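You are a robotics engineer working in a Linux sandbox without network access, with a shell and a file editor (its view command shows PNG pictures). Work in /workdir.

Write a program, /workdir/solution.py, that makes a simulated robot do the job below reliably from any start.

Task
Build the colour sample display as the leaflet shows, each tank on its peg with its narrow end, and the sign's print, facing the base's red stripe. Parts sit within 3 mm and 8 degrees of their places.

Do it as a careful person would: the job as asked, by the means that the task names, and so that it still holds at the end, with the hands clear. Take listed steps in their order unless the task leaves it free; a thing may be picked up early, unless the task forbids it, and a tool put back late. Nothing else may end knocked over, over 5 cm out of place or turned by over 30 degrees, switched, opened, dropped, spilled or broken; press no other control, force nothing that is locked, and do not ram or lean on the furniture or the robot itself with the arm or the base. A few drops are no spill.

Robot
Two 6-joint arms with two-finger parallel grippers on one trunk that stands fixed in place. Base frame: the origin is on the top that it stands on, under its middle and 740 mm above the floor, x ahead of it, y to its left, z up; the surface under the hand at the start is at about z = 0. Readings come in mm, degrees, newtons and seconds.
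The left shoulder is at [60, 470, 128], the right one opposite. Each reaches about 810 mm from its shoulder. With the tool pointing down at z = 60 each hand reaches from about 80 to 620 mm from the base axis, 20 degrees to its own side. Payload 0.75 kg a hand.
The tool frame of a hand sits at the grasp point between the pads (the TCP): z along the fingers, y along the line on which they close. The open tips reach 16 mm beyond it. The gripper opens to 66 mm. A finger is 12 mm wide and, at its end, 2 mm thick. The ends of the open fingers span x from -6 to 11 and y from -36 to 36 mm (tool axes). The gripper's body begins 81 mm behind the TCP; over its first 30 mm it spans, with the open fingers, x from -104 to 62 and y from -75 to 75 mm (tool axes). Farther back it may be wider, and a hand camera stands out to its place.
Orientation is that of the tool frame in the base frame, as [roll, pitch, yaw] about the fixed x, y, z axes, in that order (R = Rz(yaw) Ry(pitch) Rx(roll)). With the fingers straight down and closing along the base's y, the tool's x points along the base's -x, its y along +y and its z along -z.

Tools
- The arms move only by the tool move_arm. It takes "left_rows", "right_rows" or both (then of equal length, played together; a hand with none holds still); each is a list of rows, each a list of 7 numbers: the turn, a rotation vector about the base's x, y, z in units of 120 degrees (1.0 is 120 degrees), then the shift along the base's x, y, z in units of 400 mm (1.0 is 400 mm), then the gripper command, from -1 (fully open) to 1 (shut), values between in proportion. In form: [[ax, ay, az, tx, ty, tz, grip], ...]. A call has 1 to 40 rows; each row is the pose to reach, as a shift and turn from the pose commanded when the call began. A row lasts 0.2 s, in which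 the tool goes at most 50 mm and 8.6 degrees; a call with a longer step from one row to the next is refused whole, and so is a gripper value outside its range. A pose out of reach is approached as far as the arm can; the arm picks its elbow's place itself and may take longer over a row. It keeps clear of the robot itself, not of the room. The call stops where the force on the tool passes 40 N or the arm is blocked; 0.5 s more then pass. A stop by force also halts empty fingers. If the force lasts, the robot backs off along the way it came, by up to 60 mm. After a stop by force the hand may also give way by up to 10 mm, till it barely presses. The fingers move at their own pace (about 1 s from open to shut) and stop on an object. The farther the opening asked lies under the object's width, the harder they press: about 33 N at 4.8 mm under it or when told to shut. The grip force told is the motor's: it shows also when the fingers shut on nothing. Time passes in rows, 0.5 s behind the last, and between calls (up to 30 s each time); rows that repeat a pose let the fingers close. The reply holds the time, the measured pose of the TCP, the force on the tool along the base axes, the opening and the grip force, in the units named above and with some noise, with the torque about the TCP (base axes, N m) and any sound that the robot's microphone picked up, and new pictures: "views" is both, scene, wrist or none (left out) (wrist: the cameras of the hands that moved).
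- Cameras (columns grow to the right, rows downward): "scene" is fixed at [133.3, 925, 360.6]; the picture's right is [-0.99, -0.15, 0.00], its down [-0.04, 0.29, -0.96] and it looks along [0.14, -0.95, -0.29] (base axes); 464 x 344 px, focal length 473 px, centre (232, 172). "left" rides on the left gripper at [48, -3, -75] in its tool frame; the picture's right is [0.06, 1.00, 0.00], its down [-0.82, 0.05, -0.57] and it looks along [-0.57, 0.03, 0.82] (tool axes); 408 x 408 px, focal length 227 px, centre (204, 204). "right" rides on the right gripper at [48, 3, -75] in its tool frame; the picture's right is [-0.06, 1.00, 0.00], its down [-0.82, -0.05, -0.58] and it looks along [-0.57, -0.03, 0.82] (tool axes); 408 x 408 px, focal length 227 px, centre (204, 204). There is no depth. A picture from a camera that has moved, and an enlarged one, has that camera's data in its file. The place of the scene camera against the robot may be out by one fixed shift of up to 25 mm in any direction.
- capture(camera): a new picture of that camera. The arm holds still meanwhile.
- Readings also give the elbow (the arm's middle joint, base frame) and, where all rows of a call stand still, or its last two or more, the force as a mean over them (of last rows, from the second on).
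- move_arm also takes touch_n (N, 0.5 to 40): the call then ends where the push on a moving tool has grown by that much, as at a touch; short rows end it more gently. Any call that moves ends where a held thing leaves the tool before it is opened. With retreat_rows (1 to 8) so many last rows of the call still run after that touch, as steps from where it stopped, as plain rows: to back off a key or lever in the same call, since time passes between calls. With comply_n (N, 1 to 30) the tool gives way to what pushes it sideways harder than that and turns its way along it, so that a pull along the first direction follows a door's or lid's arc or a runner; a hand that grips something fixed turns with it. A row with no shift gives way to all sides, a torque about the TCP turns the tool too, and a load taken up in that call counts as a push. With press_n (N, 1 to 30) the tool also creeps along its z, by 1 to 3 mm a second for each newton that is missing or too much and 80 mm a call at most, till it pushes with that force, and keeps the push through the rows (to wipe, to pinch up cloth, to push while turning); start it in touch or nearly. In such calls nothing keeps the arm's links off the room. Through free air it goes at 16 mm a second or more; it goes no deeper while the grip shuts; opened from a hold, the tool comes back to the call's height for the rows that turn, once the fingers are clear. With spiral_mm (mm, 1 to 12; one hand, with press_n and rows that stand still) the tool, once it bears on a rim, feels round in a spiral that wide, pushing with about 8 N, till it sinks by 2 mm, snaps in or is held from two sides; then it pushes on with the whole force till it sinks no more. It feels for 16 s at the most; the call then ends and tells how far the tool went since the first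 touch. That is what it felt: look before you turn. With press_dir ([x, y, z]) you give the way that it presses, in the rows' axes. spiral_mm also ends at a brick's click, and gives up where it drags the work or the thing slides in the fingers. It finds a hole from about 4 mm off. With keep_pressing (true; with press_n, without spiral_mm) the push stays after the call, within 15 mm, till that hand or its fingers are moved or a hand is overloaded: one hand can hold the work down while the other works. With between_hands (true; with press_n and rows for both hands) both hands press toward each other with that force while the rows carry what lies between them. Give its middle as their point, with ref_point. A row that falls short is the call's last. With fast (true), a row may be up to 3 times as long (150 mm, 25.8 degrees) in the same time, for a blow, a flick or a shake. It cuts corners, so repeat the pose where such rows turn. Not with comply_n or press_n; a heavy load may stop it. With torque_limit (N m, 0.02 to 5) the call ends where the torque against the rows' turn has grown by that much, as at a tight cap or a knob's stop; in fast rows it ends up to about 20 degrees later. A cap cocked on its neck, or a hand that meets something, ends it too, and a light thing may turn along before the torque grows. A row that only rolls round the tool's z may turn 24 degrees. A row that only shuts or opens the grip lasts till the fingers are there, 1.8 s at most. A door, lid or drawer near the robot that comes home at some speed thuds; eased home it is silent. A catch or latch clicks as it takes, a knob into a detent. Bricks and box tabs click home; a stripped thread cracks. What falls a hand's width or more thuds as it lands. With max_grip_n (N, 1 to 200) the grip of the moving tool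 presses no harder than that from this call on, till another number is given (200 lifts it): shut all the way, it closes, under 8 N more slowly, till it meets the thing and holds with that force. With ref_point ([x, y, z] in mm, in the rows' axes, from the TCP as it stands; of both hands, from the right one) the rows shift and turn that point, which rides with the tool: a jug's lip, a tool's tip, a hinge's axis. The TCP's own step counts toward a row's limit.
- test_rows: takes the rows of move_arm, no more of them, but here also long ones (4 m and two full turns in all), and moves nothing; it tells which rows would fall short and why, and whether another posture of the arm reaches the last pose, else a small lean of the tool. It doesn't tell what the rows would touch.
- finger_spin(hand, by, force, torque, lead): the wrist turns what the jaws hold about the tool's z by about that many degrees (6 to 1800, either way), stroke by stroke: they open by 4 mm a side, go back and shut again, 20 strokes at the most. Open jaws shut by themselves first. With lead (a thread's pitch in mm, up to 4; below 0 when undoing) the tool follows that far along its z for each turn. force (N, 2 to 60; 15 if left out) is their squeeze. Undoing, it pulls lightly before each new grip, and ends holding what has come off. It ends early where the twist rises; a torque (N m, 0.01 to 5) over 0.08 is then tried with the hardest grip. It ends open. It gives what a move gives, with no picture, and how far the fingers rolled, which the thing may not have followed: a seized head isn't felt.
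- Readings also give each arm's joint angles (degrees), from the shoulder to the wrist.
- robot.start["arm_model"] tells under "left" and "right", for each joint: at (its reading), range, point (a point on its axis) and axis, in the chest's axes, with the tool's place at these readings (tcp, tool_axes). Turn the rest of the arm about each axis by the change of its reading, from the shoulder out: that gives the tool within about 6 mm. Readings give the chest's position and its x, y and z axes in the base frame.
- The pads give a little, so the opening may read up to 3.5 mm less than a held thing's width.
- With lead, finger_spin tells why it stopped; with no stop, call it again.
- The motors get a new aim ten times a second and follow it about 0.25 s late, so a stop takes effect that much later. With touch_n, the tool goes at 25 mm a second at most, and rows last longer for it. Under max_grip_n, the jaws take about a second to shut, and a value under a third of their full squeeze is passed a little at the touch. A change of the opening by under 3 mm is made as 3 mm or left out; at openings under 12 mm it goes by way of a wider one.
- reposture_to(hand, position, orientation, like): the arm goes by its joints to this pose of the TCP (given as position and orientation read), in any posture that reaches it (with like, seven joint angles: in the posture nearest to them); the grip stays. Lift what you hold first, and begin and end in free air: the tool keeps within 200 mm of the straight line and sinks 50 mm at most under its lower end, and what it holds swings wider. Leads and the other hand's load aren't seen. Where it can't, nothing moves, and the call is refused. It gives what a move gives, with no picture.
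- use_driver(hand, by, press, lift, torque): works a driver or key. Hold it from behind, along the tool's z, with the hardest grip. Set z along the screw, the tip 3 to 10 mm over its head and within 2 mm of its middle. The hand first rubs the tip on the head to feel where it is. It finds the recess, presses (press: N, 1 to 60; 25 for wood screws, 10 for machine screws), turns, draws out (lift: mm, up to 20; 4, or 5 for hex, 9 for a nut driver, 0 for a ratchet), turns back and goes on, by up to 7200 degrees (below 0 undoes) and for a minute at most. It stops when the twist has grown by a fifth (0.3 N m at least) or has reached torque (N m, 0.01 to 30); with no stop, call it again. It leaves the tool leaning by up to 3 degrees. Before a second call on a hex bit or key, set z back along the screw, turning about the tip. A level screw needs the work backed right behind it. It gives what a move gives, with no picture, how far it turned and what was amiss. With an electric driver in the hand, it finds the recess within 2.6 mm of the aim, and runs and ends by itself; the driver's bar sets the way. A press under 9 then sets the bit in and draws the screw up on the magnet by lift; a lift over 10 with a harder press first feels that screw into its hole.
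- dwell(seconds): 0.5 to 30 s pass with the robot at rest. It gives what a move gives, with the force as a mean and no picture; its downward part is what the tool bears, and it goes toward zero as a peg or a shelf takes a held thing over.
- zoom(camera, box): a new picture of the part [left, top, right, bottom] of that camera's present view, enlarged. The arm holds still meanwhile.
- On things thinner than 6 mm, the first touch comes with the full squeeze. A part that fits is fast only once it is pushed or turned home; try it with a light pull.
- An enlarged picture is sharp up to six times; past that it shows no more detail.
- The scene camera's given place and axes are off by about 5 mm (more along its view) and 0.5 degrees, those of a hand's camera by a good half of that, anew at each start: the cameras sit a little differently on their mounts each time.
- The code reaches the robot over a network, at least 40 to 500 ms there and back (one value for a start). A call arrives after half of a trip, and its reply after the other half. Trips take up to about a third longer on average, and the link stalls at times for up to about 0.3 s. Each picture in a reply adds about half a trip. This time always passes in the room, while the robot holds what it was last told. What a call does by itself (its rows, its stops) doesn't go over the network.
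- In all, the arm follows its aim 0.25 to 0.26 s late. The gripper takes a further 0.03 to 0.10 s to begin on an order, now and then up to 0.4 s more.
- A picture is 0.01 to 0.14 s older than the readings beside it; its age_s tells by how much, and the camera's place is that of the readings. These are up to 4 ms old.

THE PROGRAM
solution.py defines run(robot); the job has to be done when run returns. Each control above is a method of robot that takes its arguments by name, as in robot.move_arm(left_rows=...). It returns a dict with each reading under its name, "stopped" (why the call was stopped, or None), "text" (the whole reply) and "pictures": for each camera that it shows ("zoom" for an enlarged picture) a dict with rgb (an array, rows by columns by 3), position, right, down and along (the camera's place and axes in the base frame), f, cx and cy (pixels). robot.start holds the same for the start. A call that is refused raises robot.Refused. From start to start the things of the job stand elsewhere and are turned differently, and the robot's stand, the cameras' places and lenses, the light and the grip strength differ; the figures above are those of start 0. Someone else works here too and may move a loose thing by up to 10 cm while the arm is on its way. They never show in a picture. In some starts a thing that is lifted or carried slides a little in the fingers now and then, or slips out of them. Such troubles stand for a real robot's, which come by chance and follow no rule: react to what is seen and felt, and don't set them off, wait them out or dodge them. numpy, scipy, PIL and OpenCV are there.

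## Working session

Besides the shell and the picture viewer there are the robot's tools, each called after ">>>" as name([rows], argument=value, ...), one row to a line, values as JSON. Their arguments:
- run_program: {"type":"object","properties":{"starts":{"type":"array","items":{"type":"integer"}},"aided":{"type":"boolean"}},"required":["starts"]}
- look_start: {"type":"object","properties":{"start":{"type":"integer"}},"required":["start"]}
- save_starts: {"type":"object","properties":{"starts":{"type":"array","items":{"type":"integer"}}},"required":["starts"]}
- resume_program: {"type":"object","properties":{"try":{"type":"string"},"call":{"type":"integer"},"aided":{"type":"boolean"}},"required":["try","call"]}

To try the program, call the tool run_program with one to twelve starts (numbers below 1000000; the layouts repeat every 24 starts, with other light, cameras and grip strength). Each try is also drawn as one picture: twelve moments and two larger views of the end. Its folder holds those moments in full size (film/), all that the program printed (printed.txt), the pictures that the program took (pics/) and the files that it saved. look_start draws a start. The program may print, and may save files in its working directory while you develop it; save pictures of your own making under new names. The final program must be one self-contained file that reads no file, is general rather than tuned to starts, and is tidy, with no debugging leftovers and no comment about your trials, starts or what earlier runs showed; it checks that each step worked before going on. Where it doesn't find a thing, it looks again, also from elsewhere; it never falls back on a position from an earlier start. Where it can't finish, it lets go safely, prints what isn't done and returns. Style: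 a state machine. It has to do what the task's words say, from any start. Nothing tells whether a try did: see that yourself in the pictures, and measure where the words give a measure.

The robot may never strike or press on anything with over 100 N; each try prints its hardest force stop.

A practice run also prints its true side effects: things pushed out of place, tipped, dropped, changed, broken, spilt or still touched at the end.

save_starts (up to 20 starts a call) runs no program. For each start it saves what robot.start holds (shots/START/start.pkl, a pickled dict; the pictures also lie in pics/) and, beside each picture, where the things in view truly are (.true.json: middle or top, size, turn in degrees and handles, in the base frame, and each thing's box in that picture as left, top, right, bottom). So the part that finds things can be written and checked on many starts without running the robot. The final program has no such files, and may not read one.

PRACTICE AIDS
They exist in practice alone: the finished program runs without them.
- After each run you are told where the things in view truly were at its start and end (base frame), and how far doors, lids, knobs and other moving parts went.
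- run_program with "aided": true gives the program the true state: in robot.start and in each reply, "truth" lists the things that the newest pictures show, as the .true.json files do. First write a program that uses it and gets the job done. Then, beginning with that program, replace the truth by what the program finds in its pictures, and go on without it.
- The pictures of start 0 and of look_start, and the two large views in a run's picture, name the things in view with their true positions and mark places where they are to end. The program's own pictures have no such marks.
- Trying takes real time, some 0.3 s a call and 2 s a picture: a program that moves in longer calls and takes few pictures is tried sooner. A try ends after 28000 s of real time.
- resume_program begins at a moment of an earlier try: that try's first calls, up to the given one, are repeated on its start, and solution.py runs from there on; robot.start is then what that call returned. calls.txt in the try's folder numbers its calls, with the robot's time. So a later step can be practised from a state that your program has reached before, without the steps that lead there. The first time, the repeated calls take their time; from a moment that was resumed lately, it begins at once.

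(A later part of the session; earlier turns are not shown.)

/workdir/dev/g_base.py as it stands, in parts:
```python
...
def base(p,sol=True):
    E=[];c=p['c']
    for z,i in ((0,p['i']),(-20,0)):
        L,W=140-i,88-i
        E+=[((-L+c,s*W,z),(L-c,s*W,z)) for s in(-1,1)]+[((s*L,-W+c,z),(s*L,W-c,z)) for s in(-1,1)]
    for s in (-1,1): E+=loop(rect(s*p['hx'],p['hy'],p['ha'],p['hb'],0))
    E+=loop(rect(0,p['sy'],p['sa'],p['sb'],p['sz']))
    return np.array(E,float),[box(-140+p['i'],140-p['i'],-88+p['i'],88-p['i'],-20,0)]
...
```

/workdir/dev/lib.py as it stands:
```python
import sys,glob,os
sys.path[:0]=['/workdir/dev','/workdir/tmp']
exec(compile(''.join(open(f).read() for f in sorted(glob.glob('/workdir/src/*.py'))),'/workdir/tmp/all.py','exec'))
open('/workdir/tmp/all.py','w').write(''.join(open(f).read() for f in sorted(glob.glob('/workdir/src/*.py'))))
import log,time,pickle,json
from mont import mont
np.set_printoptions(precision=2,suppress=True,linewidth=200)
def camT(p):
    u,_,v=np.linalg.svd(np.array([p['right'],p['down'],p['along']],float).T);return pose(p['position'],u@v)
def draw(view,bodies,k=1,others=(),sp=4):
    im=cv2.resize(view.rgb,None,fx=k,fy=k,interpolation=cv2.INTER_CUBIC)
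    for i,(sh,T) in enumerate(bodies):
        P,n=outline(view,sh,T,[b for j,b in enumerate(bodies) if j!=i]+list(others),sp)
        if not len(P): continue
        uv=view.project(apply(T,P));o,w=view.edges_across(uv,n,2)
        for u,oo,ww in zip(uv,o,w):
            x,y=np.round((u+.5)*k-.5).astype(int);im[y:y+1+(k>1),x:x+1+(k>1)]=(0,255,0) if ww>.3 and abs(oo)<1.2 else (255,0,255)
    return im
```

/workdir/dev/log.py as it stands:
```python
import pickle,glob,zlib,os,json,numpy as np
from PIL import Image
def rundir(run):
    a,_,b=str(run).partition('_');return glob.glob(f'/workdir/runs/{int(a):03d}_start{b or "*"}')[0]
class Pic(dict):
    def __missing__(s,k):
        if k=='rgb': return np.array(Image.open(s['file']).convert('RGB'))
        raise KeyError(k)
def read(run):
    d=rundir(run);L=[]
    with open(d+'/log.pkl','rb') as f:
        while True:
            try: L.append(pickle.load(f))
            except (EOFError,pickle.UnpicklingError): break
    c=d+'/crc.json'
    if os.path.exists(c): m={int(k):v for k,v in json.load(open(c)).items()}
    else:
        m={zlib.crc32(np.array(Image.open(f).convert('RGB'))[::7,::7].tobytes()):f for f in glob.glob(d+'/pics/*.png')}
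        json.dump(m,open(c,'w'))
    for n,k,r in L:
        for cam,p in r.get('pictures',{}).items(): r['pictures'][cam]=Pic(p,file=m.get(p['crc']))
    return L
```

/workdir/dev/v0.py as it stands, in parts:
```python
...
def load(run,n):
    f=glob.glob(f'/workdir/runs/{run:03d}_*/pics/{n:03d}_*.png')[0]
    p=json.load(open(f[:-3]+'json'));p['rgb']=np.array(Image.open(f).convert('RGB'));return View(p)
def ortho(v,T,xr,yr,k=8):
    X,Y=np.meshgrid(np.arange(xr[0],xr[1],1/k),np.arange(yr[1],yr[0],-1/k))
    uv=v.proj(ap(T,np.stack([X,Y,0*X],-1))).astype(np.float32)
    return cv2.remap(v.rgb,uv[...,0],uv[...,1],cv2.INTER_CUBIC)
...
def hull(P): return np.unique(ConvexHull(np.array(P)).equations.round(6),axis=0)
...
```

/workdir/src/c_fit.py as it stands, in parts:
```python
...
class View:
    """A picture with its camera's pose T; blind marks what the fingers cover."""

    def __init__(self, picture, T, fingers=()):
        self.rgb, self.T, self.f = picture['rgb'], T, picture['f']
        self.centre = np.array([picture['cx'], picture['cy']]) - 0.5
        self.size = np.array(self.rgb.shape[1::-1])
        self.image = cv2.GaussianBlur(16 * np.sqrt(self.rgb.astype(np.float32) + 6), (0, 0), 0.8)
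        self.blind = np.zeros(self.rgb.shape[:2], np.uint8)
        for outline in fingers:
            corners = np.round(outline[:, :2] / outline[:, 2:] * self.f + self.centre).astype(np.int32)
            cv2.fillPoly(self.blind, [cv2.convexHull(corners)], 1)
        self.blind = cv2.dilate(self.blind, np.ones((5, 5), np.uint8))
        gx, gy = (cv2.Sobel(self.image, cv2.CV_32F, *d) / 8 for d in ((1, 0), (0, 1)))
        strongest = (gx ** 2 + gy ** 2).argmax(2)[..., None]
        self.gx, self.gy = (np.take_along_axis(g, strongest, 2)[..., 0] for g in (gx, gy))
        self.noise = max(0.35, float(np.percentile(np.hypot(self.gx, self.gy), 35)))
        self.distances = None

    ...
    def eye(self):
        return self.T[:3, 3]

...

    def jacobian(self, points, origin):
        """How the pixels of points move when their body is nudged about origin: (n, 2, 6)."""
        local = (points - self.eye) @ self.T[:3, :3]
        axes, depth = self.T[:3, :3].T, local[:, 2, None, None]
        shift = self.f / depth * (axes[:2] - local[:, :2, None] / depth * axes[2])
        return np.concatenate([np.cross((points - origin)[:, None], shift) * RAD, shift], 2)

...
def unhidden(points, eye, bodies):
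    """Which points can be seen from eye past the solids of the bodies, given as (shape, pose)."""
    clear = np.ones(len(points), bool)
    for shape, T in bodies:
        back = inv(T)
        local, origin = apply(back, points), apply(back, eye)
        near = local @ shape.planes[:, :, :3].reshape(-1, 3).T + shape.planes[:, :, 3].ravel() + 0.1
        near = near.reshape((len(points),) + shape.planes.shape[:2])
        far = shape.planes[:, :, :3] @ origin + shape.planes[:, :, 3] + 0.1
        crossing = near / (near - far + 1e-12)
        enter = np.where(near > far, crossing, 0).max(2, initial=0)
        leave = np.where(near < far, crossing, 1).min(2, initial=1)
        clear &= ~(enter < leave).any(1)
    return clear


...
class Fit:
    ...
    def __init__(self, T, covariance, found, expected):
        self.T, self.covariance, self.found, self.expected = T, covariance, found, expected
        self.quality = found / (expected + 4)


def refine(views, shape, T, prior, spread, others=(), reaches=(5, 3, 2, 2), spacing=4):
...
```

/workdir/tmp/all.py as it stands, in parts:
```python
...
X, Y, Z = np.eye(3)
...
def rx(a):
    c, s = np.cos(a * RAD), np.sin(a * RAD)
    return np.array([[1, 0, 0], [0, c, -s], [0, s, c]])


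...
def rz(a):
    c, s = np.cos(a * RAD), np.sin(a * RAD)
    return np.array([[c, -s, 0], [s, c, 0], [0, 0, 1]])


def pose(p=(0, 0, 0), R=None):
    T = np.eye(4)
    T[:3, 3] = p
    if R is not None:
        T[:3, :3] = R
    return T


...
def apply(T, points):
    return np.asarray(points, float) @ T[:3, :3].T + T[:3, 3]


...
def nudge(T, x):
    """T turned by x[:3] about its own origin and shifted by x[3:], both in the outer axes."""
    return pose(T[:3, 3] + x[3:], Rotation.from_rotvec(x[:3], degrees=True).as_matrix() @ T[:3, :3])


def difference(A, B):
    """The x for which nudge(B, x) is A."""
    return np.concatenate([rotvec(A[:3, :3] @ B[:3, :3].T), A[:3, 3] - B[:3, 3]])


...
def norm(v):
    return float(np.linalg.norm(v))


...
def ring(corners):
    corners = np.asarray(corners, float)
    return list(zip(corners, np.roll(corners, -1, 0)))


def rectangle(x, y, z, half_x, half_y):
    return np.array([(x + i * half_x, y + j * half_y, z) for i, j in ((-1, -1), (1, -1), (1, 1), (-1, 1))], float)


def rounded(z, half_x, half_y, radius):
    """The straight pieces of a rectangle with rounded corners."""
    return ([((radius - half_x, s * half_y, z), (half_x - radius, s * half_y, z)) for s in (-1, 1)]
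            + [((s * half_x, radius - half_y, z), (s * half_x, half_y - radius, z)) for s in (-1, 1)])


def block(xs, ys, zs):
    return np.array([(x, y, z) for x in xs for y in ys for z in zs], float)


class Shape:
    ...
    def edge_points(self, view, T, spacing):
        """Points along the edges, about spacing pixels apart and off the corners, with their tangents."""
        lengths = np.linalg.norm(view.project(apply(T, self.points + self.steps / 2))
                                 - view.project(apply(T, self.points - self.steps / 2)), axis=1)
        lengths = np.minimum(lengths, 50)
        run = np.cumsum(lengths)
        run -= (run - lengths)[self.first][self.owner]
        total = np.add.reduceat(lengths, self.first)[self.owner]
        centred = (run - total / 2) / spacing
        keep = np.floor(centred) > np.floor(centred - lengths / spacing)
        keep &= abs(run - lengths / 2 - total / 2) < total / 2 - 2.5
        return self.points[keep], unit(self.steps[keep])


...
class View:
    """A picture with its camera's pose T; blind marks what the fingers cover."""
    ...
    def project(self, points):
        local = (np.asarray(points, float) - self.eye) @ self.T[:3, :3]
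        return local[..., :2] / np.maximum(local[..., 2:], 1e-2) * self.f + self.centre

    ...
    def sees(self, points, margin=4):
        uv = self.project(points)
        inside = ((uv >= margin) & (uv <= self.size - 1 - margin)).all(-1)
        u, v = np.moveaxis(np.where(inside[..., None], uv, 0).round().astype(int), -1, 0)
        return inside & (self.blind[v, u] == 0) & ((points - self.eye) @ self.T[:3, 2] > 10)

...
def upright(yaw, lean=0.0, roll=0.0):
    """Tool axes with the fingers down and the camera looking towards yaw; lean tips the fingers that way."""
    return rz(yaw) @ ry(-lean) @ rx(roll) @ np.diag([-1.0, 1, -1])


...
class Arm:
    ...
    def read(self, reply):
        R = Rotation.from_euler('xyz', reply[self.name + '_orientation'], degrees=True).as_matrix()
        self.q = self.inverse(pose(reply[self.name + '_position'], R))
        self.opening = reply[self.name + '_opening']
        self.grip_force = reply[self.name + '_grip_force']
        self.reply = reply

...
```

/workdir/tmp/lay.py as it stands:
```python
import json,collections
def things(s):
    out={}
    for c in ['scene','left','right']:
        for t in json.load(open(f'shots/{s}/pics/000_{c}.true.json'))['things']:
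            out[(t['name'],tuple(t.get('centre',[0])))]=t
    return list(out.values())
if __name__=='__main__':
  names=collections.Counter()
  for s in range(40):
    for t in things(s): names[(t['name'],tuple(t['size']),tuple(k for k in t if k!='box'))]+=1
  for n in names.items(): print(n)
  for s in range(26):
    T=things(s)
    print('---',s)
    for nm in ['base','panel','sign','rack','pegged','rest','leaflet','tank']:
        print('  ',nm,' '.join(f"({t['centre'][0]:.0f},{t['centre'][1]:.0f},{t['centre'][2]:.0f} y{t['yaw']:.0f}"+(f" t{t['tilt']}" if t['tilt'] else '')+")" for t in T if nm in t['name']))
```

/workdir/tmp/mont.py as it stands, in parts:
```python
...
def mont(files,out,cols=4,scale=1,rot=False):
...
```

```bash
cd /workdir && cat > tmp/q.py <<'E'
exec(open('/workdir/dev/lib.py').read())
from lay import things
out=[]
for s in range(24):
    st=pickle.load(open(f'shots/{s}/start.pkl','rb'));t=[t for t in things(s) if 'leaflet' in t['name']]
    if not t: print('none',s);continue
    t=t[0];T=pose(t['centre'],rz(t['yaw']))@pose((0,0,0),rx(-35));best=None
    if s==0: print(t)
    Xg,Zg=np.meshgrid(np.arange(-215,215,1.5),np.arange(170,-170,-1.5));P=apply(T,np.stack([Xg,0*Xg,Zg],-1))
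    for c,p in st['pictures'].items():
        v=View(p,camT(p));uv=v.project(P).astype(np.float32);ok=v.sees(P);a=abs(np.gradient(uv[...,0],axis=0)*np.gradient(uv[...,1],axis=1)-np.gradient(uv[...,1],axis=0)*np.gradient(uv[...,0],axis=1))
        sc=(np.sqrt(a)*ok)[110:].mean()*((v.eye-T[:3,3])@T[:3,1]<0)
        if best is None or sc>best[0]: best=(sc,cv2.remap(p['rgb'],uv[...,0],uv[...,1],cv2.INTER_CUBIC))
    out.append(np.clip(best[1]*1.3,0,255).astype(np.uint8))
mont(out,'tmp/m.png',6)
def box(t,n=12):
    a,b=np.array(t['size'][:2])/2;c=rectangle(0,0,0,a,b);P=np.vstack([np.linspace(p,q,40) for p,q in ring(c)])
    if 'tank' in t['name']: th=np.linspace(0,6.28,40);P=np.c_[a*np.cos(th),b*np.sin(th),0*th]
    return apply(pose(t['centre'],rz(t['yaw'])),P)[:,:2]
G={}
for s in range(24):
    Th=things(s)
    for a in Th:
        for b in Th:
            ka,kb=[[k for k in('tank','pegged','rest','base','rack','leaflet','') if k in x['name']][0] for x in(a,b)]
            if a is not b and ka and kb and ka<=kb: G.setdefault((ka,kb),[]).append(np.linalg.norm(box(a)[:,None]-box(b),axis=2).min())
for k,v in G.items(): print(k,np.sort(v)[:6].round())
print(sorted({t['name'] for s in range(24) for t in things(s)}))
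E
python3 tmp/q.py
```

```text
none 0
none 2
none 3
none 4
none 5
none 6
none 7
none 8
none 9
none 12
none 14
none 15
none 16
none 18
none 19
none 20
none 23
('base', 'pegged') [ 1. 21. 21. 22. 22. 24.]
('base', 'tank') [22. 23. 26. 28. 28. 38.]
('base', 'rest') [20. 21. 34. 34. 38. 46.]
('pegged', 'pegged') [128. 128. 141. 141. 148. 148.]
('pegged', 'tank') [23. 26. 26. 33. 34. 34.]
('pegged', 'rest') [0. 0. 0. 0. 0. 1.]
('tank', 'tank') [28. 28. 29. 29. 30. 30.]
('rest', 'tank') [35. 36. 40. 43. 44. 48.]
('rest', 'rest') [319. 319. 322. 322. 332. 332.]
('base', 'leaflet') [ 23.  45.  52.  69. 127. 142.]
('base', 'rack') [ 98. 112. 178.]
('pegged', 'rack') [ 22.  43.  79. 445. 448. 472.]
('leaflet', 'pegged') [18. 18. 36. 36. 39. 46.]
('leaflet', 'tank') [23. 35. 36. 42. 48. 53.]
('leaflet', 'rest') [74. 78. 78. 83. 88. 94.]
('leaflet', 'rack') [ 44. 105. 184.]
('rack', 'tank') [357. 379. 389. 401. 499. 503.]
('rack', 'rest') [ 39. 458. 461.]
['black display base', 'black sample tank', 'blue sample tank', 'green sample tank', 'long black film piece', 'orange sample tank', 'pegged shelf', 'purple sample tank', 'red sample tank', 'sample display leaflet', 'shelf rest', 'short black film piece', 'slotted rack', 'stepped side panel', 'teal header sign', 'teal vinyl stripe', 'white sample tank', 'yellow sample tank']
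```

View /workdir/tmp/m.png

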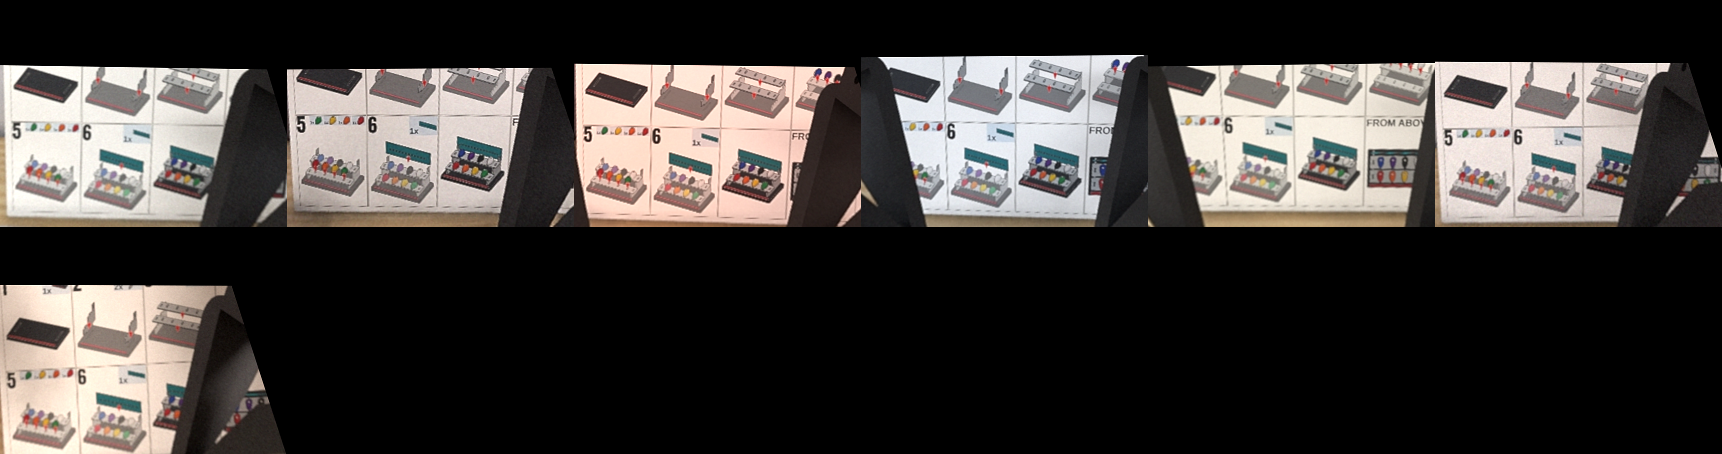

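```bash
cd /workdir && cat dev/t5.py | head -60; cat > tmp/q.py <<'E'
import sys;sys.path[:0]=['dev','tmp']
from g_panel import *
from lay import things
import pickle
Lg=log.read('8_0');Z={int(r['pictures']['zoom']['file'].split('/')[-1][:3]):Lg[i-1][1] for i,(n,k,r) in enumerate(Lg) if n=='zoom'}
v=load(8,72);v.T=Z[72][2];T=pose((317,352,4),yaw=-7.6)@np.array([[1,0,0,0],[0,0,-1,-1.5],[0,1,0,0],[0,0,0,1.]])
im=ortho(v,T,(-135,135),(-10,80),4)
for x in range(-130,131,10): im[::6,(x+135)*4]=(255,255,0)
for z in range(0,80,10): im[(80-z)*4,::6]=(255,255,0)
st=pickle.load(open('shots/22/start.pkl','rb'));print([t for t in things(22) if 'leaf' in t['name']])
a=np.zeros((408,1080,3),np.uint8);a[:,:408]=st['pictures']['left']['rgb'];a[:344,500:964]=pickle.load(open('shots/1/start.pkl','rb'))['pictures']['scene']['rgb']
Image.fromarray(np.vstack([im,a])).save('tmp/m.png')
E
python3 tmp/q.py
```

```text
from lib import *
import k0
def lever(h,q):
    # gravity torque proxies for shoulder, elbow, forearm roll, wrist pitch
    s=k0.SG[h];R1=rz(s*q[0]);R2=R1@ry(q[1]);e=R2@[59.55,0,300];R3=R2@ry(q[2]);w=e+R3@[0,0,300];R4=R3@rz(s*q[3]);R6=R4@ry(q[4])@rz(s*q[5]);g=w+R6@[-10,0,100]
    pts=[(e*.6,.8),((e+w)/2,.9),(g,.9)]
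    def tq(ax,o,P): return sum(m*np.cross(p-o,[0,0,-9.81e-3])@ax for p,m in P)
    return np.array([0,tq(R1[:,1],0*e,pts),tq(R1[:,1],e,pts[1:]),s*tq(R3[:,2],w,pts[2:]),tq(R4[:,1],w,pts[2:]),s*tq(R6[:,2],w,pts[2:])])
for run in ('6_0','6_24'):
  O=pickle.load(open(f'tmp/cal{run}.pkl','rb'))
  for h in ('left','right'):
    S=[o for o in O if o['kind']=='pose' and o['h']==h and o['Q']>.88]
    M=np.mean([inv(o['tool'])@o['cam'] for o in S],0);u,_,v=np.linalg.svd(M[:3,:3]);M[:3,:3]=u@v
    for o in S: o['qr']=k0.ik(h,o['tool']);o['lv']=lever(h,o['qr']);o['W']=np.linalg.cholesky(np.linalg.inv(o['cov']+np.diag([.05]*3+[.3]*3)**2)).T
    print(run,h,len(S),'mount',M[:3,3],rotvec(M[:3,:3]),np.std([(inv(o['tool'])@o['cam'])[:3,3] for o in S],0))
    T0=pose((227,12,20),rz(-170))
    for name,use in (('mount',[1,0,0,0,0]),('+off',[1,1,0,0,0]),('+flex',[1,1,1,0,0]),('+back',[1,1,1,1,0]),('+gain',[1,1,1,1,1])):
        sc=np.r_[np.r_[[.5]*3,[3]*3]*use[0],np.ones(6)*2*use[1],np.ones(6)*1*use[2],np.ones(6)*.5*use[3],np.ones(6)*.02*use[4],[.1,.1,.5,.5,.5,.2]]
        def res(z,raw=False):
            x=z*sc;r=[]
            for o in S:
                q=o['qr']+x[6:12]+x[12:18]*o['lv']+x[18:24]*np.sign(o['q']-o['qprev'])+x[24:30]*o['qr']
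                C=k0.fk(h,q)@nudge(M,x[:6]);pred=o['cam']@inv(C)@nudge(T0,x[30:]);d=difference(o['T'],pred)
                r.append(d if raw else o['W']@d)
            return np.array(r) if raw else np.r_[np.concatenate(r),z]
        r=least_squares(res,np.zeros(36),loss='soft_l1');x=r.x*sc
        print('  ',name,'cost %.0f'%r.cost,'rms',res(r.x,True).std(0))
        if name in('+flex','+gain'): print('      mount',x[:6],'off',x[6:12],'flex',x[12:18],'\n      back',x[18:24],'gain',x[24:30]*100,'base',x[30:])
    E=np.array([o['qr']-o['cmd'] for o in S]);
    for j in range(6):
        A=np.array([[1,o['lv'][j],np.sign(o['q']-o['qprev'])[j]] for o in S]);c=np.linalg.lstsq(A,E[:,j],rcond=None)[0];print('   servo',j,c,'res %.2f'%np.std(E[:,j]-A@c),'lev',A[:,1].min().round(1),A[:,1].max().round(1))
[{'name': 'sample display leaflet', 'centre': [581.0, 52.0, 133.0], 'size': [420.0, 193.0, 265.0], 'yaw': -90.0, 'tilt': 0, 'foot_top_z': [0.0, 265.0], 'box': [219, 196, 408, 408]}]
```

View /workdir/tmp/m.png

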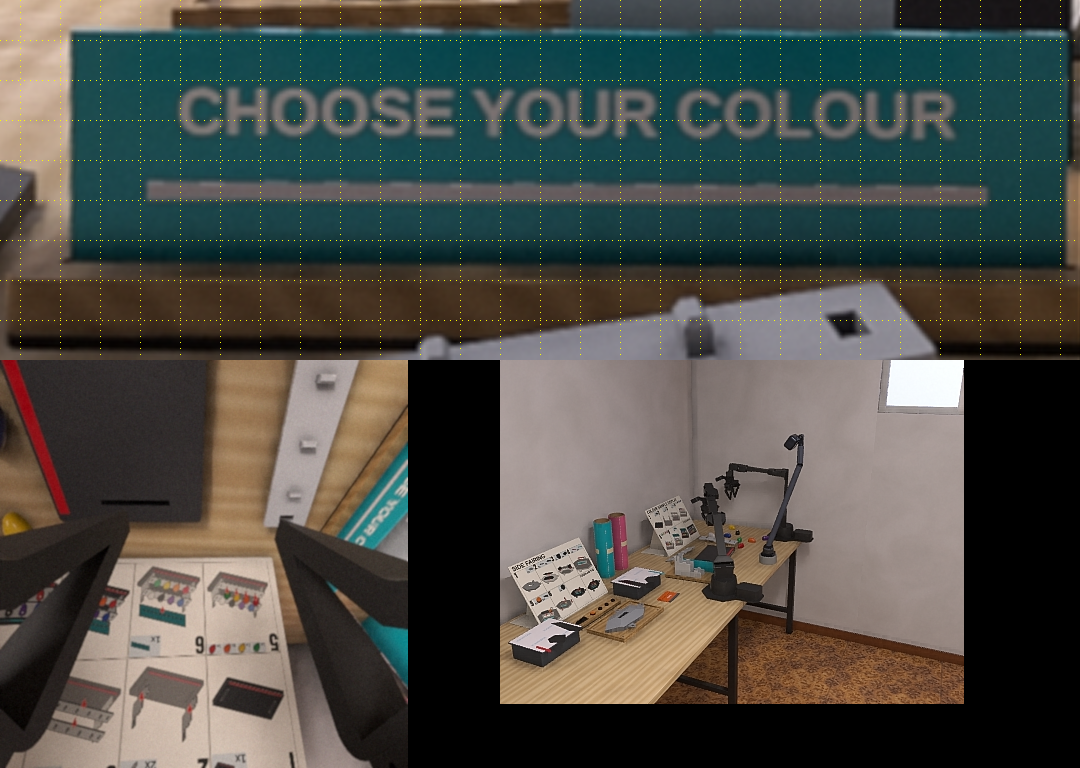

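```bash
cd /workdir && cp -r src tmp/src_old && cat > src/a_geom.py <<'E'
"""Builds the colour sample display with two soft arms and their hand cameras.

The arms first calibrate themselves on the base. Every part is then found by its colour, measured by fitting its
outline, picked, measured again against its seat, crept into place and checked. Builder holds the state machine.
"""
import itertools

import cv2
import numpy as np
from scipy.optimize import least_squares, linear_sum_assignment
from scipy.spatial import ConvexHull
from scipy.spatial.transform import Rotation

cv2.setNumThreads(1)

# ----------------------------------------------------------------------------------------------
# Rigid motions. A pose is a 4x4 matrix, lengths are in mm, angles in degrees.
# ----------------------------------------------------------------------------------------------
X, Y, Z = np.eye(3)
RAD = np.pi / 180


def turn_about(axis, angle):
    angle = np.asarray(angle) * RAD
    i, j = (axis + 1) % 3, (axis + 2) % 3
    R = np.zeros(angle.shape + (3, 3))
    R[..., axis, axis] = 1
    R[..., i, i] = R[..., j, j] = np.cos(angle)
    R[..., j, i] = np.sin(angle)
    R[..., i, j] = -R[..., j, i]
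    return R


def rx(angle):
    return turn_about(0, angle)


def ry(angle):
    return turn_about(1, angle)


def rz(angle):
    return turn_about(2, angle)


def pose(p=(0, 0, 0), R=np.eye(3)):
    T = np.zeros(np.broadcast_shapes(np.shape(p)[:-1], R.shape[:-2]) + (4, 4))
    T[..., :3, :3], T[..., :3, 3], T[..., 3, 3] = R, p, 1
    return T


def inv(T):
    return np.linalg.inv(T)


def apply(T, points):
    shift = T[:3, 3] if T.ndim == 2 else T[:, None, :3, 3]
    return np.asarray(points, float) @ np.swapaxes(T[..., :3, :3], -1, -2) + shift


def nudge(T, x):
    """T turned by x[:3] about its own origin and shifted by x[3:], both in the outer axes."""
    return pose(T[:3, 3] + x[3:], Rotation.from_rotvec(x[:3], degrees=True).as_matrix() @ T[:3, :3])


def difference(A, B):
    """The x for which nudge(B, x) is A."""
    turn = Rotation.from_matrix(A[:3, :3] @ B[:3, :3].T).as_rotvec(degrees=True)
    return np.concatenate([turn, A[:3, 3] - B[:3, 3]])


def raised(T, height):
    return pose(np.multiply.outer(height, Z)) @ T


def norm(v):
    return float(np.linalg.norm(v))


def unit(v):
    return v / (np.linalg.norm(v, axis=-1, keepdims=True) + 1e-12)


def yaw_of(T):
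    return np.degrees(np.arctan2(T[1, 0] - T[0, 1], T[0, 0] + T[1, 1]))


def tilt_of(T):
    return np.degrees(np.arccos(np.clip(T[2, 2], -1, 1)))


def play(T, turn, shift, frame=None):
    """Spread of the pose T: rows of turns and shifts about the axes and origin of frame (else the outer axes)."""
    frame = pose(T[:3, 3]) if frame is None else frame
    axes = frame[:3, :3].T
    turns = axes * np.broadcast_to(turn, 3)[:, None]
    shifts = axes * np.broadcast_to(shift, 3)[:, None]
    return np.block([[turns, np.cross(turns * RAD, T[:3, 3] - frame[:3, 3])], [np.zeros((3, 3)), shifts]])


def grid(*axes):
    return np.array(list(itertools.product(*axes)), float)


def upright(yaw, lean=0.0, roll=0.0):
    """Tool axes with the fingers down and the camera looking towards yaw; lean tips the fingers that way."""
    return rz(yaw) @ ry(-lean) @ rx(roll) @ np.diag([-1.0, 1, -1])
E
cat > src/b_shapes.py <<'E'


# ----------------------------------------------------------------------------------------------
# The shapes of the things. All parts stand square to the base when built: the stripe is at -y.
# ----------------------------------------------------------------------------------------------
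def ring(corners):
    corners = np.asarray(corners, float)
    return list(zip(corners, np.roll(corners, -1, 0)))


def rectangle(x, y, z, half_x, half_y):
    return np.array([(x + i * half_x, y + j * half_y, z) for i, j in ((-1, -1), (1, -1), (1, 1), (-1, 1))], float)


def rounded(z, half_x, half_y, radius):
    """The straight pieces of a rectangle with rounded corners."""
    return ([((radius - half_x, s * half_y, z), (half_x - radius, s * half_y, z)) for s in (-1, 1)]
            + [((s * half_x, radius - half_y, z), (s * half_x, half_y - radius, z)) for s in (-1, 1)])


def prism(near, far):
    return ring(near) + ring(far) + list(zip(near, far))


def stud(x, y, z, half_y, height):
    """Edges and corners of a tab or peg with a chamfered end."""
    foot, neck = rectangle(x, y, z, 3, half_y), rectangle(x, y, z + height - 2 * np.sign(height), 3, half_y)
    end = rectangle(x, y, z + height, 1.6, half_y - 1.4)
    return ring(end) + ring(neck) + list(zip(foot, neck)), np.vstack([foot, neck, end])


class Shape:
    """Straight edges to look for, and convex solids (given by their corners) that hide and block."""

    def __init__(self, edges, solids):
        self.edges, self.solids = np.array(edges, float).reshape(-1, 2, 3), solids
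        self.corners = np.vstack(solids)
        self.box = grid(*zip(self.corners.min(0), self.corners.max(0)))
        self.middle = self.box.mean(0)
        hulls = [ConvexHull(solid) for solid in solids]
        faces = [np.unique(hull.equations.round(4), axis=0) for hull in hulls]
        self.planes = np.array([face[np.arange(max(map(len, faces))) % len(face)] for face in faces])
        skin = np.vstack([np.linspace(a, b, int(norm(b - a) / 9) + 2) for hull in hulls
                          for triangle in hull.points[hull.simplices] for a, b in ring(triangle)])
        skin = np.vstack([self.corners, skin])
        self.skin = skin[np.unique(np.floor(skin / 6), axis=0, return_index=True)[1]]
        runs = self.edges[:, 1] - self.edges[:, 0]
        pieces = np.clip(np.linalg.norm(runs, axis=1) * 3, 6, 500).astype(int)
        self.owner = np.repeat(np.arange(len(runs)), pieces)
        self.first = np.cumsum(pieces) - pieces
        share = (np.arange(pieces.sum()) - self.first[self.owner] + 0.5) / pieces[self.owner]
        self.points = self.edges[self.owner, 0] + share[:, None] * runs[self.owner]
        self.steps = (runs / pieces[:, None])[self.owner]

    def edge_points(self, view, T, spacing):
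        """Points along the edges, about spacing pixels apart and off the corners, with their tangents."""
        lengths = np.linalg.norm(view.project(apply(T, self.points + self.steps / 2))
                                 - view.project(apply(T, self.points - self.steps / 2)), axis=1)
        lengths = np.clip(lengths, 1e-6, 50)
        run = np.cumsum(lengths)
        run -= (run - lengths)[self.first][self.owner]
        total = np.add.reduceat(lengths, self.first)[self.owner]
        centred = (run - total / 2) / spacing
        keep = np.floor(centred) > np.floor(centred - lengths / spacing)
        keep &= abs(run - lengths / 2 - total / 2) < total / 2 - 2.5
        return self.points[keep], unit(self.steps[keep])

    def distances(self, points):
        """No more than the distance of each point from the shape; negative inside."""
        heights = points @ self.planes[:, :, :3].reshape(-1, 3).T + self.planes[:, :, 3].ravel()
        return heights.reshape((len(points),) + self.planes.shape[:2]).max(2).min(1)


class Tank(Shape):
    """A smooth egg with a flat bottom: its edges are its silhouette and the rim of the filler cap."""

    def __init__(self):
        angle = (np.arange(64) + 0.5) * np.pi / 32
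        c, s = np.cos(angle), np.sin(angle)
        wide = c > 0
        x = 14.75 * np.sign(s) * abs(s) ** np.where(wide, 0.8, 0.93)
        y = np.where(wide, 17.5, -34.5) * abs(c) ** np.where(wide, 0.8, 1.25)
        rings = [np.c_[0.96 * x, 0.977 * (8.5 + y), 0 * x]]
        for rise in (0, 0.25, 0.45, 0.65, 0.85, 1.05, 1.25, 1.42):
            k = np.cos(rise)
            rings.append(np.c_[x * k ** 0.64, 11.3 - 2.8 * k + y * k ** np.where(wide, 0.74, 0.63),
                               np.full(64, 6.65 + 19.6 * np.sin(rise))])
        self.surface = np.vstack(rings)
        self.cap = np.c_[4.15 * c, 9.8 + 4.15 * s, np.full(64, 27)][::2]
        super().__init__([], [np.array(rings)[[0, 2, 5, 7]][:, [0, 7, 16, 25, 31, 38, 47, 56]].reshape(-1, 3)])

    def edge_points(self, view, T, spacing):
        points, tangents = [], []
        facing = unit(view.eye - T[:3, 3]) @ T[:3, 2] > 0.4
        for cloud in [self.surface] + [self.cap] * bool(facing):
            uv = np.clip(view.project(apply(T, cloud)), -2000, 2000)
            a = cv2.convexHull(uv.astype(np.float32), returnPoints=False)[:, 0]
            b = np.roll(a, -1)
            lengths = np.linalg.norm(uv[b] - uv[a], axis=1) + 1e-9
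            ends = np.cumsum(lengths)
            marks = np.arange(0, ends[-1], spacing)
            i = np.searchsorted(ends, marks)
            points.append(cloud[b[i]] + ((ends[i] - marks) / lengths[i])[:, None] * (cloud[a[i]] - cloud[b[i]]))
            tangents.append(unit(cloud[b[i]] - cloud[a[i]]))
        return np.vstack(points), np.vstack(tangents)


def joined(bodies):
    """One shape from several (shape, pose)."""
    return Shape(np.vstack([apply(T, shape.edges) for shape, T in bodies]),
                 [apply(T, solid) for shape, T in bodies for solid in shape.solids])


def base_shape(open_slots):
    edges = rounded(0, 140, 88, 6) + rounded(-20, 140, 88, 6) + ring(rectangle(0, -78.6, 0.5, 128.7, 5.7))
    for x in open_slots:
        edges += ring(rectangle(x, 8, 0, 3.6, 40.6))
    return Shape(edges, [grid((-140, 140), (-88, 88), (-20, 0))])


def panel_shape():
    profile = np.array([(0, 39, 0), (0, 73, 0), (0, 73, 104), (0, 64, 104), (0, 63.1, 102.5), (0, 63.1, 76),
                        (0, 58.9, 76), (0, 58.9, 102.5), (0, 58, 104), (0, 49, 104), (0, 49, 68), (0, -13, 68),
                        (0, -13, 30), (0, -73, 30), (0, -73, 0), (0, -41, 0)])
    edges = [(a + x * X, b + x * X) for a, b in zip(profile, profile[1:]) for x in (-3, 3)]
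    edges += [(corner - 3 * X, corner + 3 * X) for corner in profile]
    solids = [grid((-3, 3), ys, (0, top)) for ys, top in
              (((-73, 73), 30), ((-13, 73), 68), ((49, 73), 76), ((49, 58.9), 104), ((63.1, 73), 104))]
    for tab in ((-45, 30, 9, 8), (19, 68, 9, 8), (-1, 0, 40, -13)):
        more, solid = stud(0, *tab)
        edges, solids = edges + more, solids + [solid]
    return Shape(edges, solids)


def shelf_shape():
    edges, solids = rounded(0, 127, 28, 3) + rounded(-6, 127, 28, 3), [grid((-127, 127), (-28, 28), (-6, 0))]
    for x in (-114, 114):
        edges += ring(rectangle(x, 0, 0, 3.6, 9.6))
    for x in PEGS:
        more, solid = stud(x, 0, 0, 8, 8.4)
        edges, solids = edges + more + ring(solid[:4]), solids + [solid]
    return Shape(edges, solids)


def sign_shape():
    bar = [(-105, -1.7, 29.6), (105, -1.7, 29.6), (105, -1.7, 34), (-105, -1.7, 34)]
    return Shape(prism(rectangle(0, 0, 0, 125, 1.5), rectangle(0, 0, 72, 125, 1.5)) + ring(bar),
                 [grid((-125, 125), (-1.5, 1.5), (0, 72))])


def leaflet_shape():
    sheet = np.array([(-210, 0, 3), (210, 0, 3), (210, 183, 264), (-210, 183, 264)])
    return Shape(ring(sheet), [np.vstack([sheet, sheet + (0, 3, -2), rectangle(0, 190, 0, 210, 3)])])


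def solid_shape(*solids):
    return Shape([], list(solids))


PEGS, SLOTS = (-81, -27, 27, 81), (-114, 114)
BASE, PANEL, SHELF, SIGN, TANK = base_shape(SLOTS), panel_shape(), shelf_shape(), sign_shape(), Tank()
LEAFLET = leaflet_shape()
RACK = Shape(ring(rectangle(0, 0, 0, 62, 137)), [grid((-62, 62), (-137, 137), (-18, 0))])
BASE_TOP, RACK_TOP = 20.0, 18.0
IN_RACK = pose((0, 9, 0)), pose((-45, 9, 0)), pose((45, 0, -14), rz(90))
TABLE = np.array([(-20, -640), (760, 520)])
FIXTURES = solid_shape(grid((-150, 55), (-55, 55), (0, 800)), grid((-100, 900), (560, 1200), (0, 90)),
                       grid((500, 900), (540, 1200), (0, 350)), grid((790, 900), (-1200, 1200), (0, 800)))

# The hand, in tool axes. A finger's y counts from its gripping face.
PAD, TIP = np.array([4.0, 0, 11]), 15.5
FINGER = np.array([(x, y, z) for z, xs, ys in ((TIP, (-1.5, 9.5), (0, 2)), (0, (-7.5, 12.5), (0, 8)),
                                               (-20, (-16, 17.5), (1.5, 18)), (-40, (-23, 25), (3, 26)),
                                               (-55, (-28, 30.5), (4, 28.5)), (-75, (-21, 21), (4, 28.5)))
                   for x in xs for y in ys])
HAND_BOXES = (((-20, 20), (-78, 78), (-107, -75)), ((20, 60), (-12, 12), (-92, -71)),
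              ((-118, -36), (-25, 25), (-145, -95)), ((-38, 32), (-32, 32), (-235, -107)))
FOREARM_BOX, UPPER_ARM_BOX = ((-35, 35), (-38, 38), (0, 300)), ((-30, 85), (-45, 45), (-128, 330))


def fingers_at(opening, corners=FINGER):
    return [(corners + opening / 2 * Y) * (1, side, 1) for side in (-1, 1)]


def packed(box):
    """Spheres (x, y, z, radius) that fill a box."""
    radius = 0.6 * min(high - low for low, high in box)
    axes = [np.linspace(low + 0.7 * radius, high - 0.7 * radius, int((high - low) / radius - 0.4) + 1)
            if high - low > 2 * radius else [(low + high) / 2] for low, high in box]
    return grid(*axes, [radius])


FINGER_SKIN = np.vstack([np.linspace(FINGER[k], FINGER[k + 4], 4, endpoint=False) for k in range(20)])
HAND_SPHERES = np.vstack([packed(box) for box in HAND_BOXES])
HAND_BODY = solid_shape(*(grid(*box) for box in HAND_BOXES))
ONE_FINGER = solid_shape(FINGER)
LINKS = [(solid_shape(grid(*box)), packed(box)) for box in (UPPER_ARM_BOX, FOREARM_BOX)]
E
python3 - <<'E'
s=open('/workdir/src/c_fit.py').read()
old=s[s.index('    def __init__(self, picture, T, fingers=()):'):s.index('        gx, gy = (cv2.Sobel')]
new='''    def __init__(self, picture, T, covers=()):
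        self.rgb, self.T, self.f = picture['rgb'], T, picture['f']
        self.centre = np.array([picture['cx'], picture['cy']]) - 0.5
        self.size = np.array(self.rgb.shape[1::-1])
        self.image = cv2.GaussianBlur(16 * np.sqrt(self.rgb.astype(np.float32) + 6), (0, 0), 0.8)
        self.blind = cv2.dilate(self.mask(covers), np.ones((5, 5), np.uint8))
'''
s=s.replace(old,new).replace('blind marks what the fingers cover','blind marks what the covers (solids of the robot) hide')
s=s.replace('''    def jacobian(self''','''    def mask(self, solids):
        """The pixels that these convex solids, given by their corners, take up."""
        mask = np.zeros(self.rgb.shape[:2], np.uint8)
        for corners in solids:
            depth = (corners - self.eye) @ self.T[:3, 2] - 4
            front, behind = corners[depth > 0], corners[depth <= 0]
            if len(front):
                share = depth[depth > 0, None] / (depth[depth > 0, None] - depth[depth <= 0])
                cuts = front[:, None] + share[..., None] * (behind - front[:, None])
                uv = np.clip(self.project(np.vstack([front, cuts.reshape(-1, 3)])), -30000, 30000)
                cv2.fillConvexPoly(mask, cv2.convexHull(np.round(uv).astype(np.int32)), 1)
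        return mask

    def jacobian(self''')
s=s.replace('''        back = inv(T)
        local, origin = apply(back, points), apply(back, eye)
''','''        back = inv(T)
        local, origin = apply(back, points), apply(back, eye)
        ways = unit(local - origin)
        aside = np.linalg.norm(np.cross(ways, shape.middle - origin), axis=1)
        close = np.flatnonzero(clear & (aside < norm(shape.box[0] - shape.middle)))
        local = local[close]
''').replace("near.reshape((len(points),) + shape.planes.shape[:2])","near.reshape((len(local),) + shape.planes.shape[:2])").replace("clear &= ~(enter < leave).any(1)","clear[close] = ~(enter < leave).any(1)")
s=s.replace('''        self.quality = found / (expected + 4)
''','''        self.quality = found / (expected + 4)
        self.score = 2 * found - expected
''')
open('/workdir/src/c_fit.py','w').write(s)
E
cat > src/d_arm.py <<'E'


# ----------------------------------------------------------------------------------------------
# The arms: kinematics, calibration, and moving soft joints precisely
# ----------------------------------------------------------------------------------------------
UPPER_ARM, FOREARM, HAND = np.array([59.55, 0, 300]), 300.0, 199.8
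LOW, HIGH = np.array([-60, -42, 21, -100, 14, -171]), np.array([115, 72, 164, 100, 122, 171])
PARKED = np.array([0.0, -25, 110, 0, 95, 0])
SAG = np.array([0, 0.16, 0.10, 0.6, 0.2, 0.1])
TRAIL = np.array([0.31, 0.6, 0.45, 0.15, 0.16, 0.4])
FRICTION = np.array([0.25, 0.42, 0.35, 0.06, 0.1, 0.2])
ERROR_SPREAD = np.r_[[0.4] * 3, [2.5] * 3, [1.5] * 6, 0.12, 0.25, 0.5, 0.5]
MAX_OPENING = 66.0
ROW_SHIFT, ROW_TURN, MAX_ROWS = 38.0, 8.0, 40


class Stopped(Exception):
    """A motion ended early or could not be made."""


def camera_pose(picture):
    u, _, vt = np.linalg.svd(np.array([picture['right'], picture['down'], picture['along']], float).T)
    return pose(picture['position'], u @ vt)


def line(A, B, step=12.0):
    """Poses from A (left out) to B along a straight line."""
    x = difference(B, A)
    count = int(max(norm(x[3:]) / step, norm(x[:3]) / 5)) + 1
    return np.array([nudge(A, x * (k + 1) / count) for k in range(count)])


class Arm:
    """One arm. Joint vectors q are as the motors read them; poses are true ones, after calibration."""

    def __init__(self, robot, name):
        self.robot, self.name = robot, name
        self.side = 1 if name == 'right' else -1
        self.shoulder = np.array(robot.start['arm_model'][name]['point'][1]) + robot.start['chest position']
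        self.errors = np.zeros(len(ERROR_SPREAD))
        self.read(robot.start)
        picture = robot.start['pictures'][name]
        self.nominal_mount = inv(self.forward(self.q)) @ camera_pose(picture)
        self.f, self.pixels = picture['f'], picture['rgb'].shape[0]
        self.aim, self.grip = self.resting_aim(self.q), -1.0
        self.other = self.part = self.grasp = None

    # Kinematics. These take one pose or joint vector, or an array of them.
    def frames(self, q):
        """The frames of the upper arm, the forearm and the tool."""
        q = np.asarray(q).T
        upper = pose(self.shoulder, rz(self.side * q[0]) @ ry(q[1]))
        fore = upper @ pose(UPPER_ARM, ry(q[2]))
        wrist = fore @ pose(FOREARM * Z, rz(self.side * q[3]) @ ry(q[4]) @ rz(self.side * q[5]))
        return upper, fore, wrist @ pose(HAND * Z)

    def forward(self, q):
        return self.frames(q)[2]

    def inverse(self, T):
        x, y, z = (T[..., :3, 3] - HAND * T[..., :3, 2] - self.shoulder).T
        upper, bend = norm(UPPER_ARM), np.arctan2(UPPER_ARM[0], UPPER_ARM[2])
        cosine = (x ** 2 + y ** 2 + z ** 2 - upper ** 2 - FOREARM ** 2) / (2 * upper * FOREARM)
        elbow, waist = np.arccos(np.clip(cosine, -1, 1)), np.arctan2(y, x)
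        lift = np.arctan2(np.hypot(x, y), z) - np.arctan2(FOREARM * np.sin(elbow), upper + FOREARM * np.cos(elbow))
        M = ry(-(lift + elbow) / RAD) @ rz(-waist / RAD) @ T[..., :3, :3]
        return np.degrees([self.side * waist, lift - bend, elbow + bend,
                           self.side * np.arctan2(M[..., 1, 2], M[..., 0, 2]), np.arccos(np.clip(M[..., 2, 2], -1, 1)),
                           self.side * np.arctan2(M[..., 2, 1], -M[..., 2, 0])]).T

    def loads(self, q):
        """Roughly the torque of the arm's own weight on each joint, in N m."""
        upper, fore, tool = self.frames(q)
        elbow, wrist = fore[..., :3, 3], tool[..., :3, 3] - HAND * tool[..., :3, 2]
        outward = np.cross(upper[..., :3, 1], Z)
        twist = 0.9 * np.cross(Z, tool[..., :3, :3] @ [-10, 0, 100])
        about_elbow = (1.35 * (wrist - elbow) * outward + twist * upper[..., :3, 1]).sum(-1)
        about_shoulder = about_elbow + 2.28 * ((elbow - self.shoulder) * outward).sum(-1)
        axes = self.side * fore[..., :3, 2], unit(np.cross(fore[..., :3, 2], tool[..., :3, 2]))
        return 9.81e-3 * np.array([0 * about_elbow, about_shoulder, about_elbow,
                                   *((twist * axis).sum(-1) for axis in axes), 0 * about_elbow]).T

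    def resting_aim(self, q):
        return q - SAG * self.loads(q)

    def true_joints(self, q, errors=None):
        """The errors are the camera's mount (6), the joints' offsets (6) and how four of them flex under load."""
        errors = self.errors if errors is None else errors
        return q + errors[6:12] + np.r_[0, errors[12:], 0] * (self.loads(q) - [0, 8, 4, 0, 0, 0])

    def tool_at(self, q):
        return self.forward(self.true_joints(q))

    def camera_at(self, q, errors=None):
        errors = self.errors if errors is None else errors
        return self.forward(self.true_joints(q, errors)) @ nudge(self.nominal_mount, errors[:6])

    def joints_for(self, T):
        q = self.inverse(T)
        return 2 * q - self.true_joints(q)

    def room(self, T):
        """How many degrees the tightest joint has to spare at this pose; negative if out of reach."""
        q = self.inverse(T) - self.errors[6:12]
        return np.minimum(q - LOW, HIGH - q).min(-1)

    @property
    def tool(self):
        return self.tool_at(self.q)

    @property
    def mount(self):
        return nudge(self.nominal_mount, self.errors[:6])

    # The room that the arm takes up
    def bodies(self, q=None, opening=None):
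        """Its links as (shape, pose), the fingers first."""
        *links, tool = self.frames(self.true_joints(self.q if q is None else q))
        return hand_bodies(tool, self.opening if opening is None else opening) + [
            (shape, T) for (shape, _), T in zip(LINKS, links)]

    def spheres(self, qs, opening, load=None):
        """For each joint vector, spheres (x, y, z, radius) over the arm and the points that its hand carries."""
        *links, tool = self.frames(self.true_joints(qs))
        sets = [(tool, hand_spheres(opening, load)), (links[1], LINKS[1][1]), (links[0], LINKS[0][1][LINK_TOP])]
        return np.concatenate([placed(T, spheres) for T, spheres in sets], 1)

    # Moving
    def read(self, reply):
        R = Rotation.from_euler('xyz', reply[self.name + '_orientation'], degrees=True).as_matrix()
        self.q = self.inverse(pose(reply[self.name + '_position'], R))
        self.opening = reply[self.name + '_opening']

    def send(self, aims, **options):
        """One call through these joint aims."""
        start = self.forward(self.aim)
        steps = [difference(T, start) / ([120] * 3 + [400] * 3) for T in self.forward(aims)]
        rows = [[*map(float, step), self.grip] for step in steps]
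        try:
            reply = self.robot.move_arm(**{self.name + '_rows': rows}, **options)
        except self.robot.Refused as refusal:
            raise Stopped(str(refusal))
        self.aim = aims[-1]
        trouble = reply['stopped'] or next((reply[key] for key in reply if 'out of reach' in key), None)
        for arm in (self, self.other):
            arm.read(reply)
            if trouble:
                arm.aim = arm.resting_aim(arm.q)
        if trouble:
            raise Stopped(trouble)

    def rows_through(self, aims, speed):
        """Aims along the same way, one row apart at this speed, easing in and out."""
        fine = np.vstack([np.linspace(a, b, int(abs(b - a).max() / 4) + 1, endpoint=False)
                          for a, b in zip(aims, aims[1:])] + [aims[-1:]])
        poses = self.forward(fine)
        steps = np.array([difference(B, A) for A, B in zip(poses, poses[1:])])
        cost = np.maximum(np.linalg.norm(steps[:, :3], axis=1) / ROW_TURN,
                          np.linalg.norm(steps[:, 3:], axis=1) / (ROW_SHIFT * speed))
        run = np.r_[0, np.cumsum(cost + 1e-6)]
        ends = np.cumsum(np.r_[0.5, np.ones(int(run[-1] + 0.15)), 0.35])
        return np.array([np.interp(ends / ends[-1] * run[-1], run, joint) for joint in fine.T]).T

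    def follow(self, targets, speed=1.0):
        """Moves through joint targets in free air, allowing for sag and friction."""
        way = np.vstack([self.q, targets])
        heading = np.clip(np.diff(way, axis=0) / 0.3, -1, 1)
        rows = self.rows_through(np.vstack([self.aim, self.resting_aim(way[1:]) + TRAIL * heading]), speed)
        for first in range(0, len(rows), MAX_ROWS):
            self.send(rows[first:first + MAX_ROWS])
        rest = self.resting_aim(self.q)
        sliding = (abs(heading[-1]) == 1) & (abs(self.q - way[0]) > 1)
        self.aim = np.where(sliding, (self.aim + rest + TRAIL * heading[-1]) / 2, self.aim)
        self.aim = np.clip(self.aim, rest - 1.3 * TRAIL, rest + 1.3 * TRAIL)

    def go(self, T, speed=1.0):
        """Moves the tool along a straight line."""
        way = line(self.tool, T)
        if self.room(way).min() < -3:
            raise Stopped('out of reach')
        self.follow(self.joints_for(way), speed)

    def creep(self, T, keys, touching=False):
        """One small step that brings the key points (tool axes) to where T has them, sparing joints a reversal."""
        def measure(P):
            points = apply(P, keys) * (1, 1, 0.5) / np.sqrt(len(keys))
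            return np.r_[points.ravel(), 0.8 / RAD * P[:3, :3].ravel()]

        here = self.true_joints(self.q)
        now = measure(self.forward(here))
        J = np.array([(measure(P) - now) / 0.01 for P in self.forward(here + 0.01 * np.eye(6))]).T
        slack, free = self.aim - self.resting_aim(self.q), np.ones(6, bool)
        for _ in range(3):
            step = np.linalg.solve(J.T @ J * np.outer(free, free) + 0.1 * np.eye(6), free * (J.T @ (measure(T) - now)))
            free &= (step * slack >= 0) | (abs(step) * np.linalg.norm(J, axis=0) > 0.4)
        step = step * free * min(1, 5 / (abs(step).max() + 1e-9))
        step += np.sign(step) * np.maximum(FRICTION - slack * np.sign(step), 0)
        self.send(self.rows_through(np.array([self.aim, self.aim + step]), 0.25))
        if not touching:
            rest = self.resting_aim(self.q)
            self.aim = np.clip(self.aim, rest - 1.5 * FRICTION, rest + 1.5 * FRICTION)

    def relax(self):
        """Takes the push off whatever the hand bears on."""
        rest = self.resting_aim(self.q)
        self.send(self.rows_through(np.array([self.aim, np.clip(self.aim, rest - FRICTION, rest + FRICTION)]), 0.25))

    def set_opening(self, opening):
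        grip = float(np.clip(1 - 2 * opening / MAX_OPENING, -1, 1))
        if grip != self.grip:
            self.grip = grip
            self.send(self.aim[None])


LINK_TOP = LINKS[0][1][:, 2] > 60


def hand_bodies(tool, opening):
    mirror = np.diag([1.0, -1, 1])
    return [(ONE_FINGER, tool @ pose(side * opening / 2 * Y, R)) for side, R in ((-1, mirror), (1, np.eye(3)))] + [
        (HAND_BODY, tool)]


def hand_spheres(opening, load=None):
    points = np.vstack(fingers_at(opening, FINGER_SKIN) + ([] if load is None else [load]))
    return np.vstack([HAND_SPHERES, np.c_[points, np.zeros(len(points))]])


def placed(poses, spheres):
    radii = np.broadcast_to(spheres[:, 3:], (len(poses), len(spheres), 1))
    return np.concatenate([apply(poses, spheres[:, :3]), radii], 2)


def gaps(spheres, bodies, most=30.0):
    """For each set of spheres, the least distance to the bodies, up to most."""
    flat = spheres.reshape(-1, 4)
    least = np.full(len(flat), most)
    low, high = (flat[:, :3] + side * (flat[:, 3:] + most) for side in (-1, 1))
    low, high = np.ascontiguousarray(low.T), np.ascontiguousarray(high.T)
    for shape, T in bodies:
        box = apply(T, shape.box)
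        near = np.flatnonzero(((low < box.max(0)[:, None]) & (high > box.min(0)[:, None])).all(0))
        if len(near):
            distances = shape.distances(apply(inv(T), flat[near, :3])) - flat[near, 3]
            least[near] = np.minimum(least[near], distances)
    return least.reshape(spheres.shape[:2]).min(1)


def heights(spheres):
    return (spheres[..., 2] - spheres[..., 3]).min(1)
E
python3 - <<'E'
exec(open('/workdir/dev/lib.py').read())
class Rb: start=pickle.load(open('/workdir/shots/0/start.pkl','rb'))
L=Arm(Rb,'left');q=np.array([[30,10,80,20,70,40],[60,30,50,-30,100,-100.]])
print(L.inverse(L.forward(q)),L.loads(q),L.loads(q[0]),L.forward(PARKED)[:3,3])
print(len(HAND_SPHERES),len(FINGER_SKIN),[len(l[1]) for l in LINKS],[(len(s.skin),s.planes.shape) for s in(PANEL,SHELF,SIGN,TANK)],L.spheres(q,20).shape)
g={};exec(''.join(open(f).read() for f in sorted(glob.glob('/workdir/tmp/src_old/*.py'))),g);print(g['Arm'](Rb,'left').loads(q[0]))
E
```

```text
[[  30.   10.   80.   20.   70.   40.]
 [  60.   30.   50.  -30.  100. -100.]] [[ 0.    6.82  4.34 -0.22  0.34  0.  ]
 [ 0.    8.39  3.88  0.35  0.01  0.  ]] [ 0.    6.82  4.34 -0.22  0.34  0.  ] [286.14 469.9  251.31]
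25 80 [18, 7] [(348, (8, 10, 4)), (242, (5, 10, 4)), (200, (1, 6, 4)), (95, (1, 50, 4))] (2, 202, 4)
[ 0.    6.82  4.34 -0.22  0.34  0.04]
```

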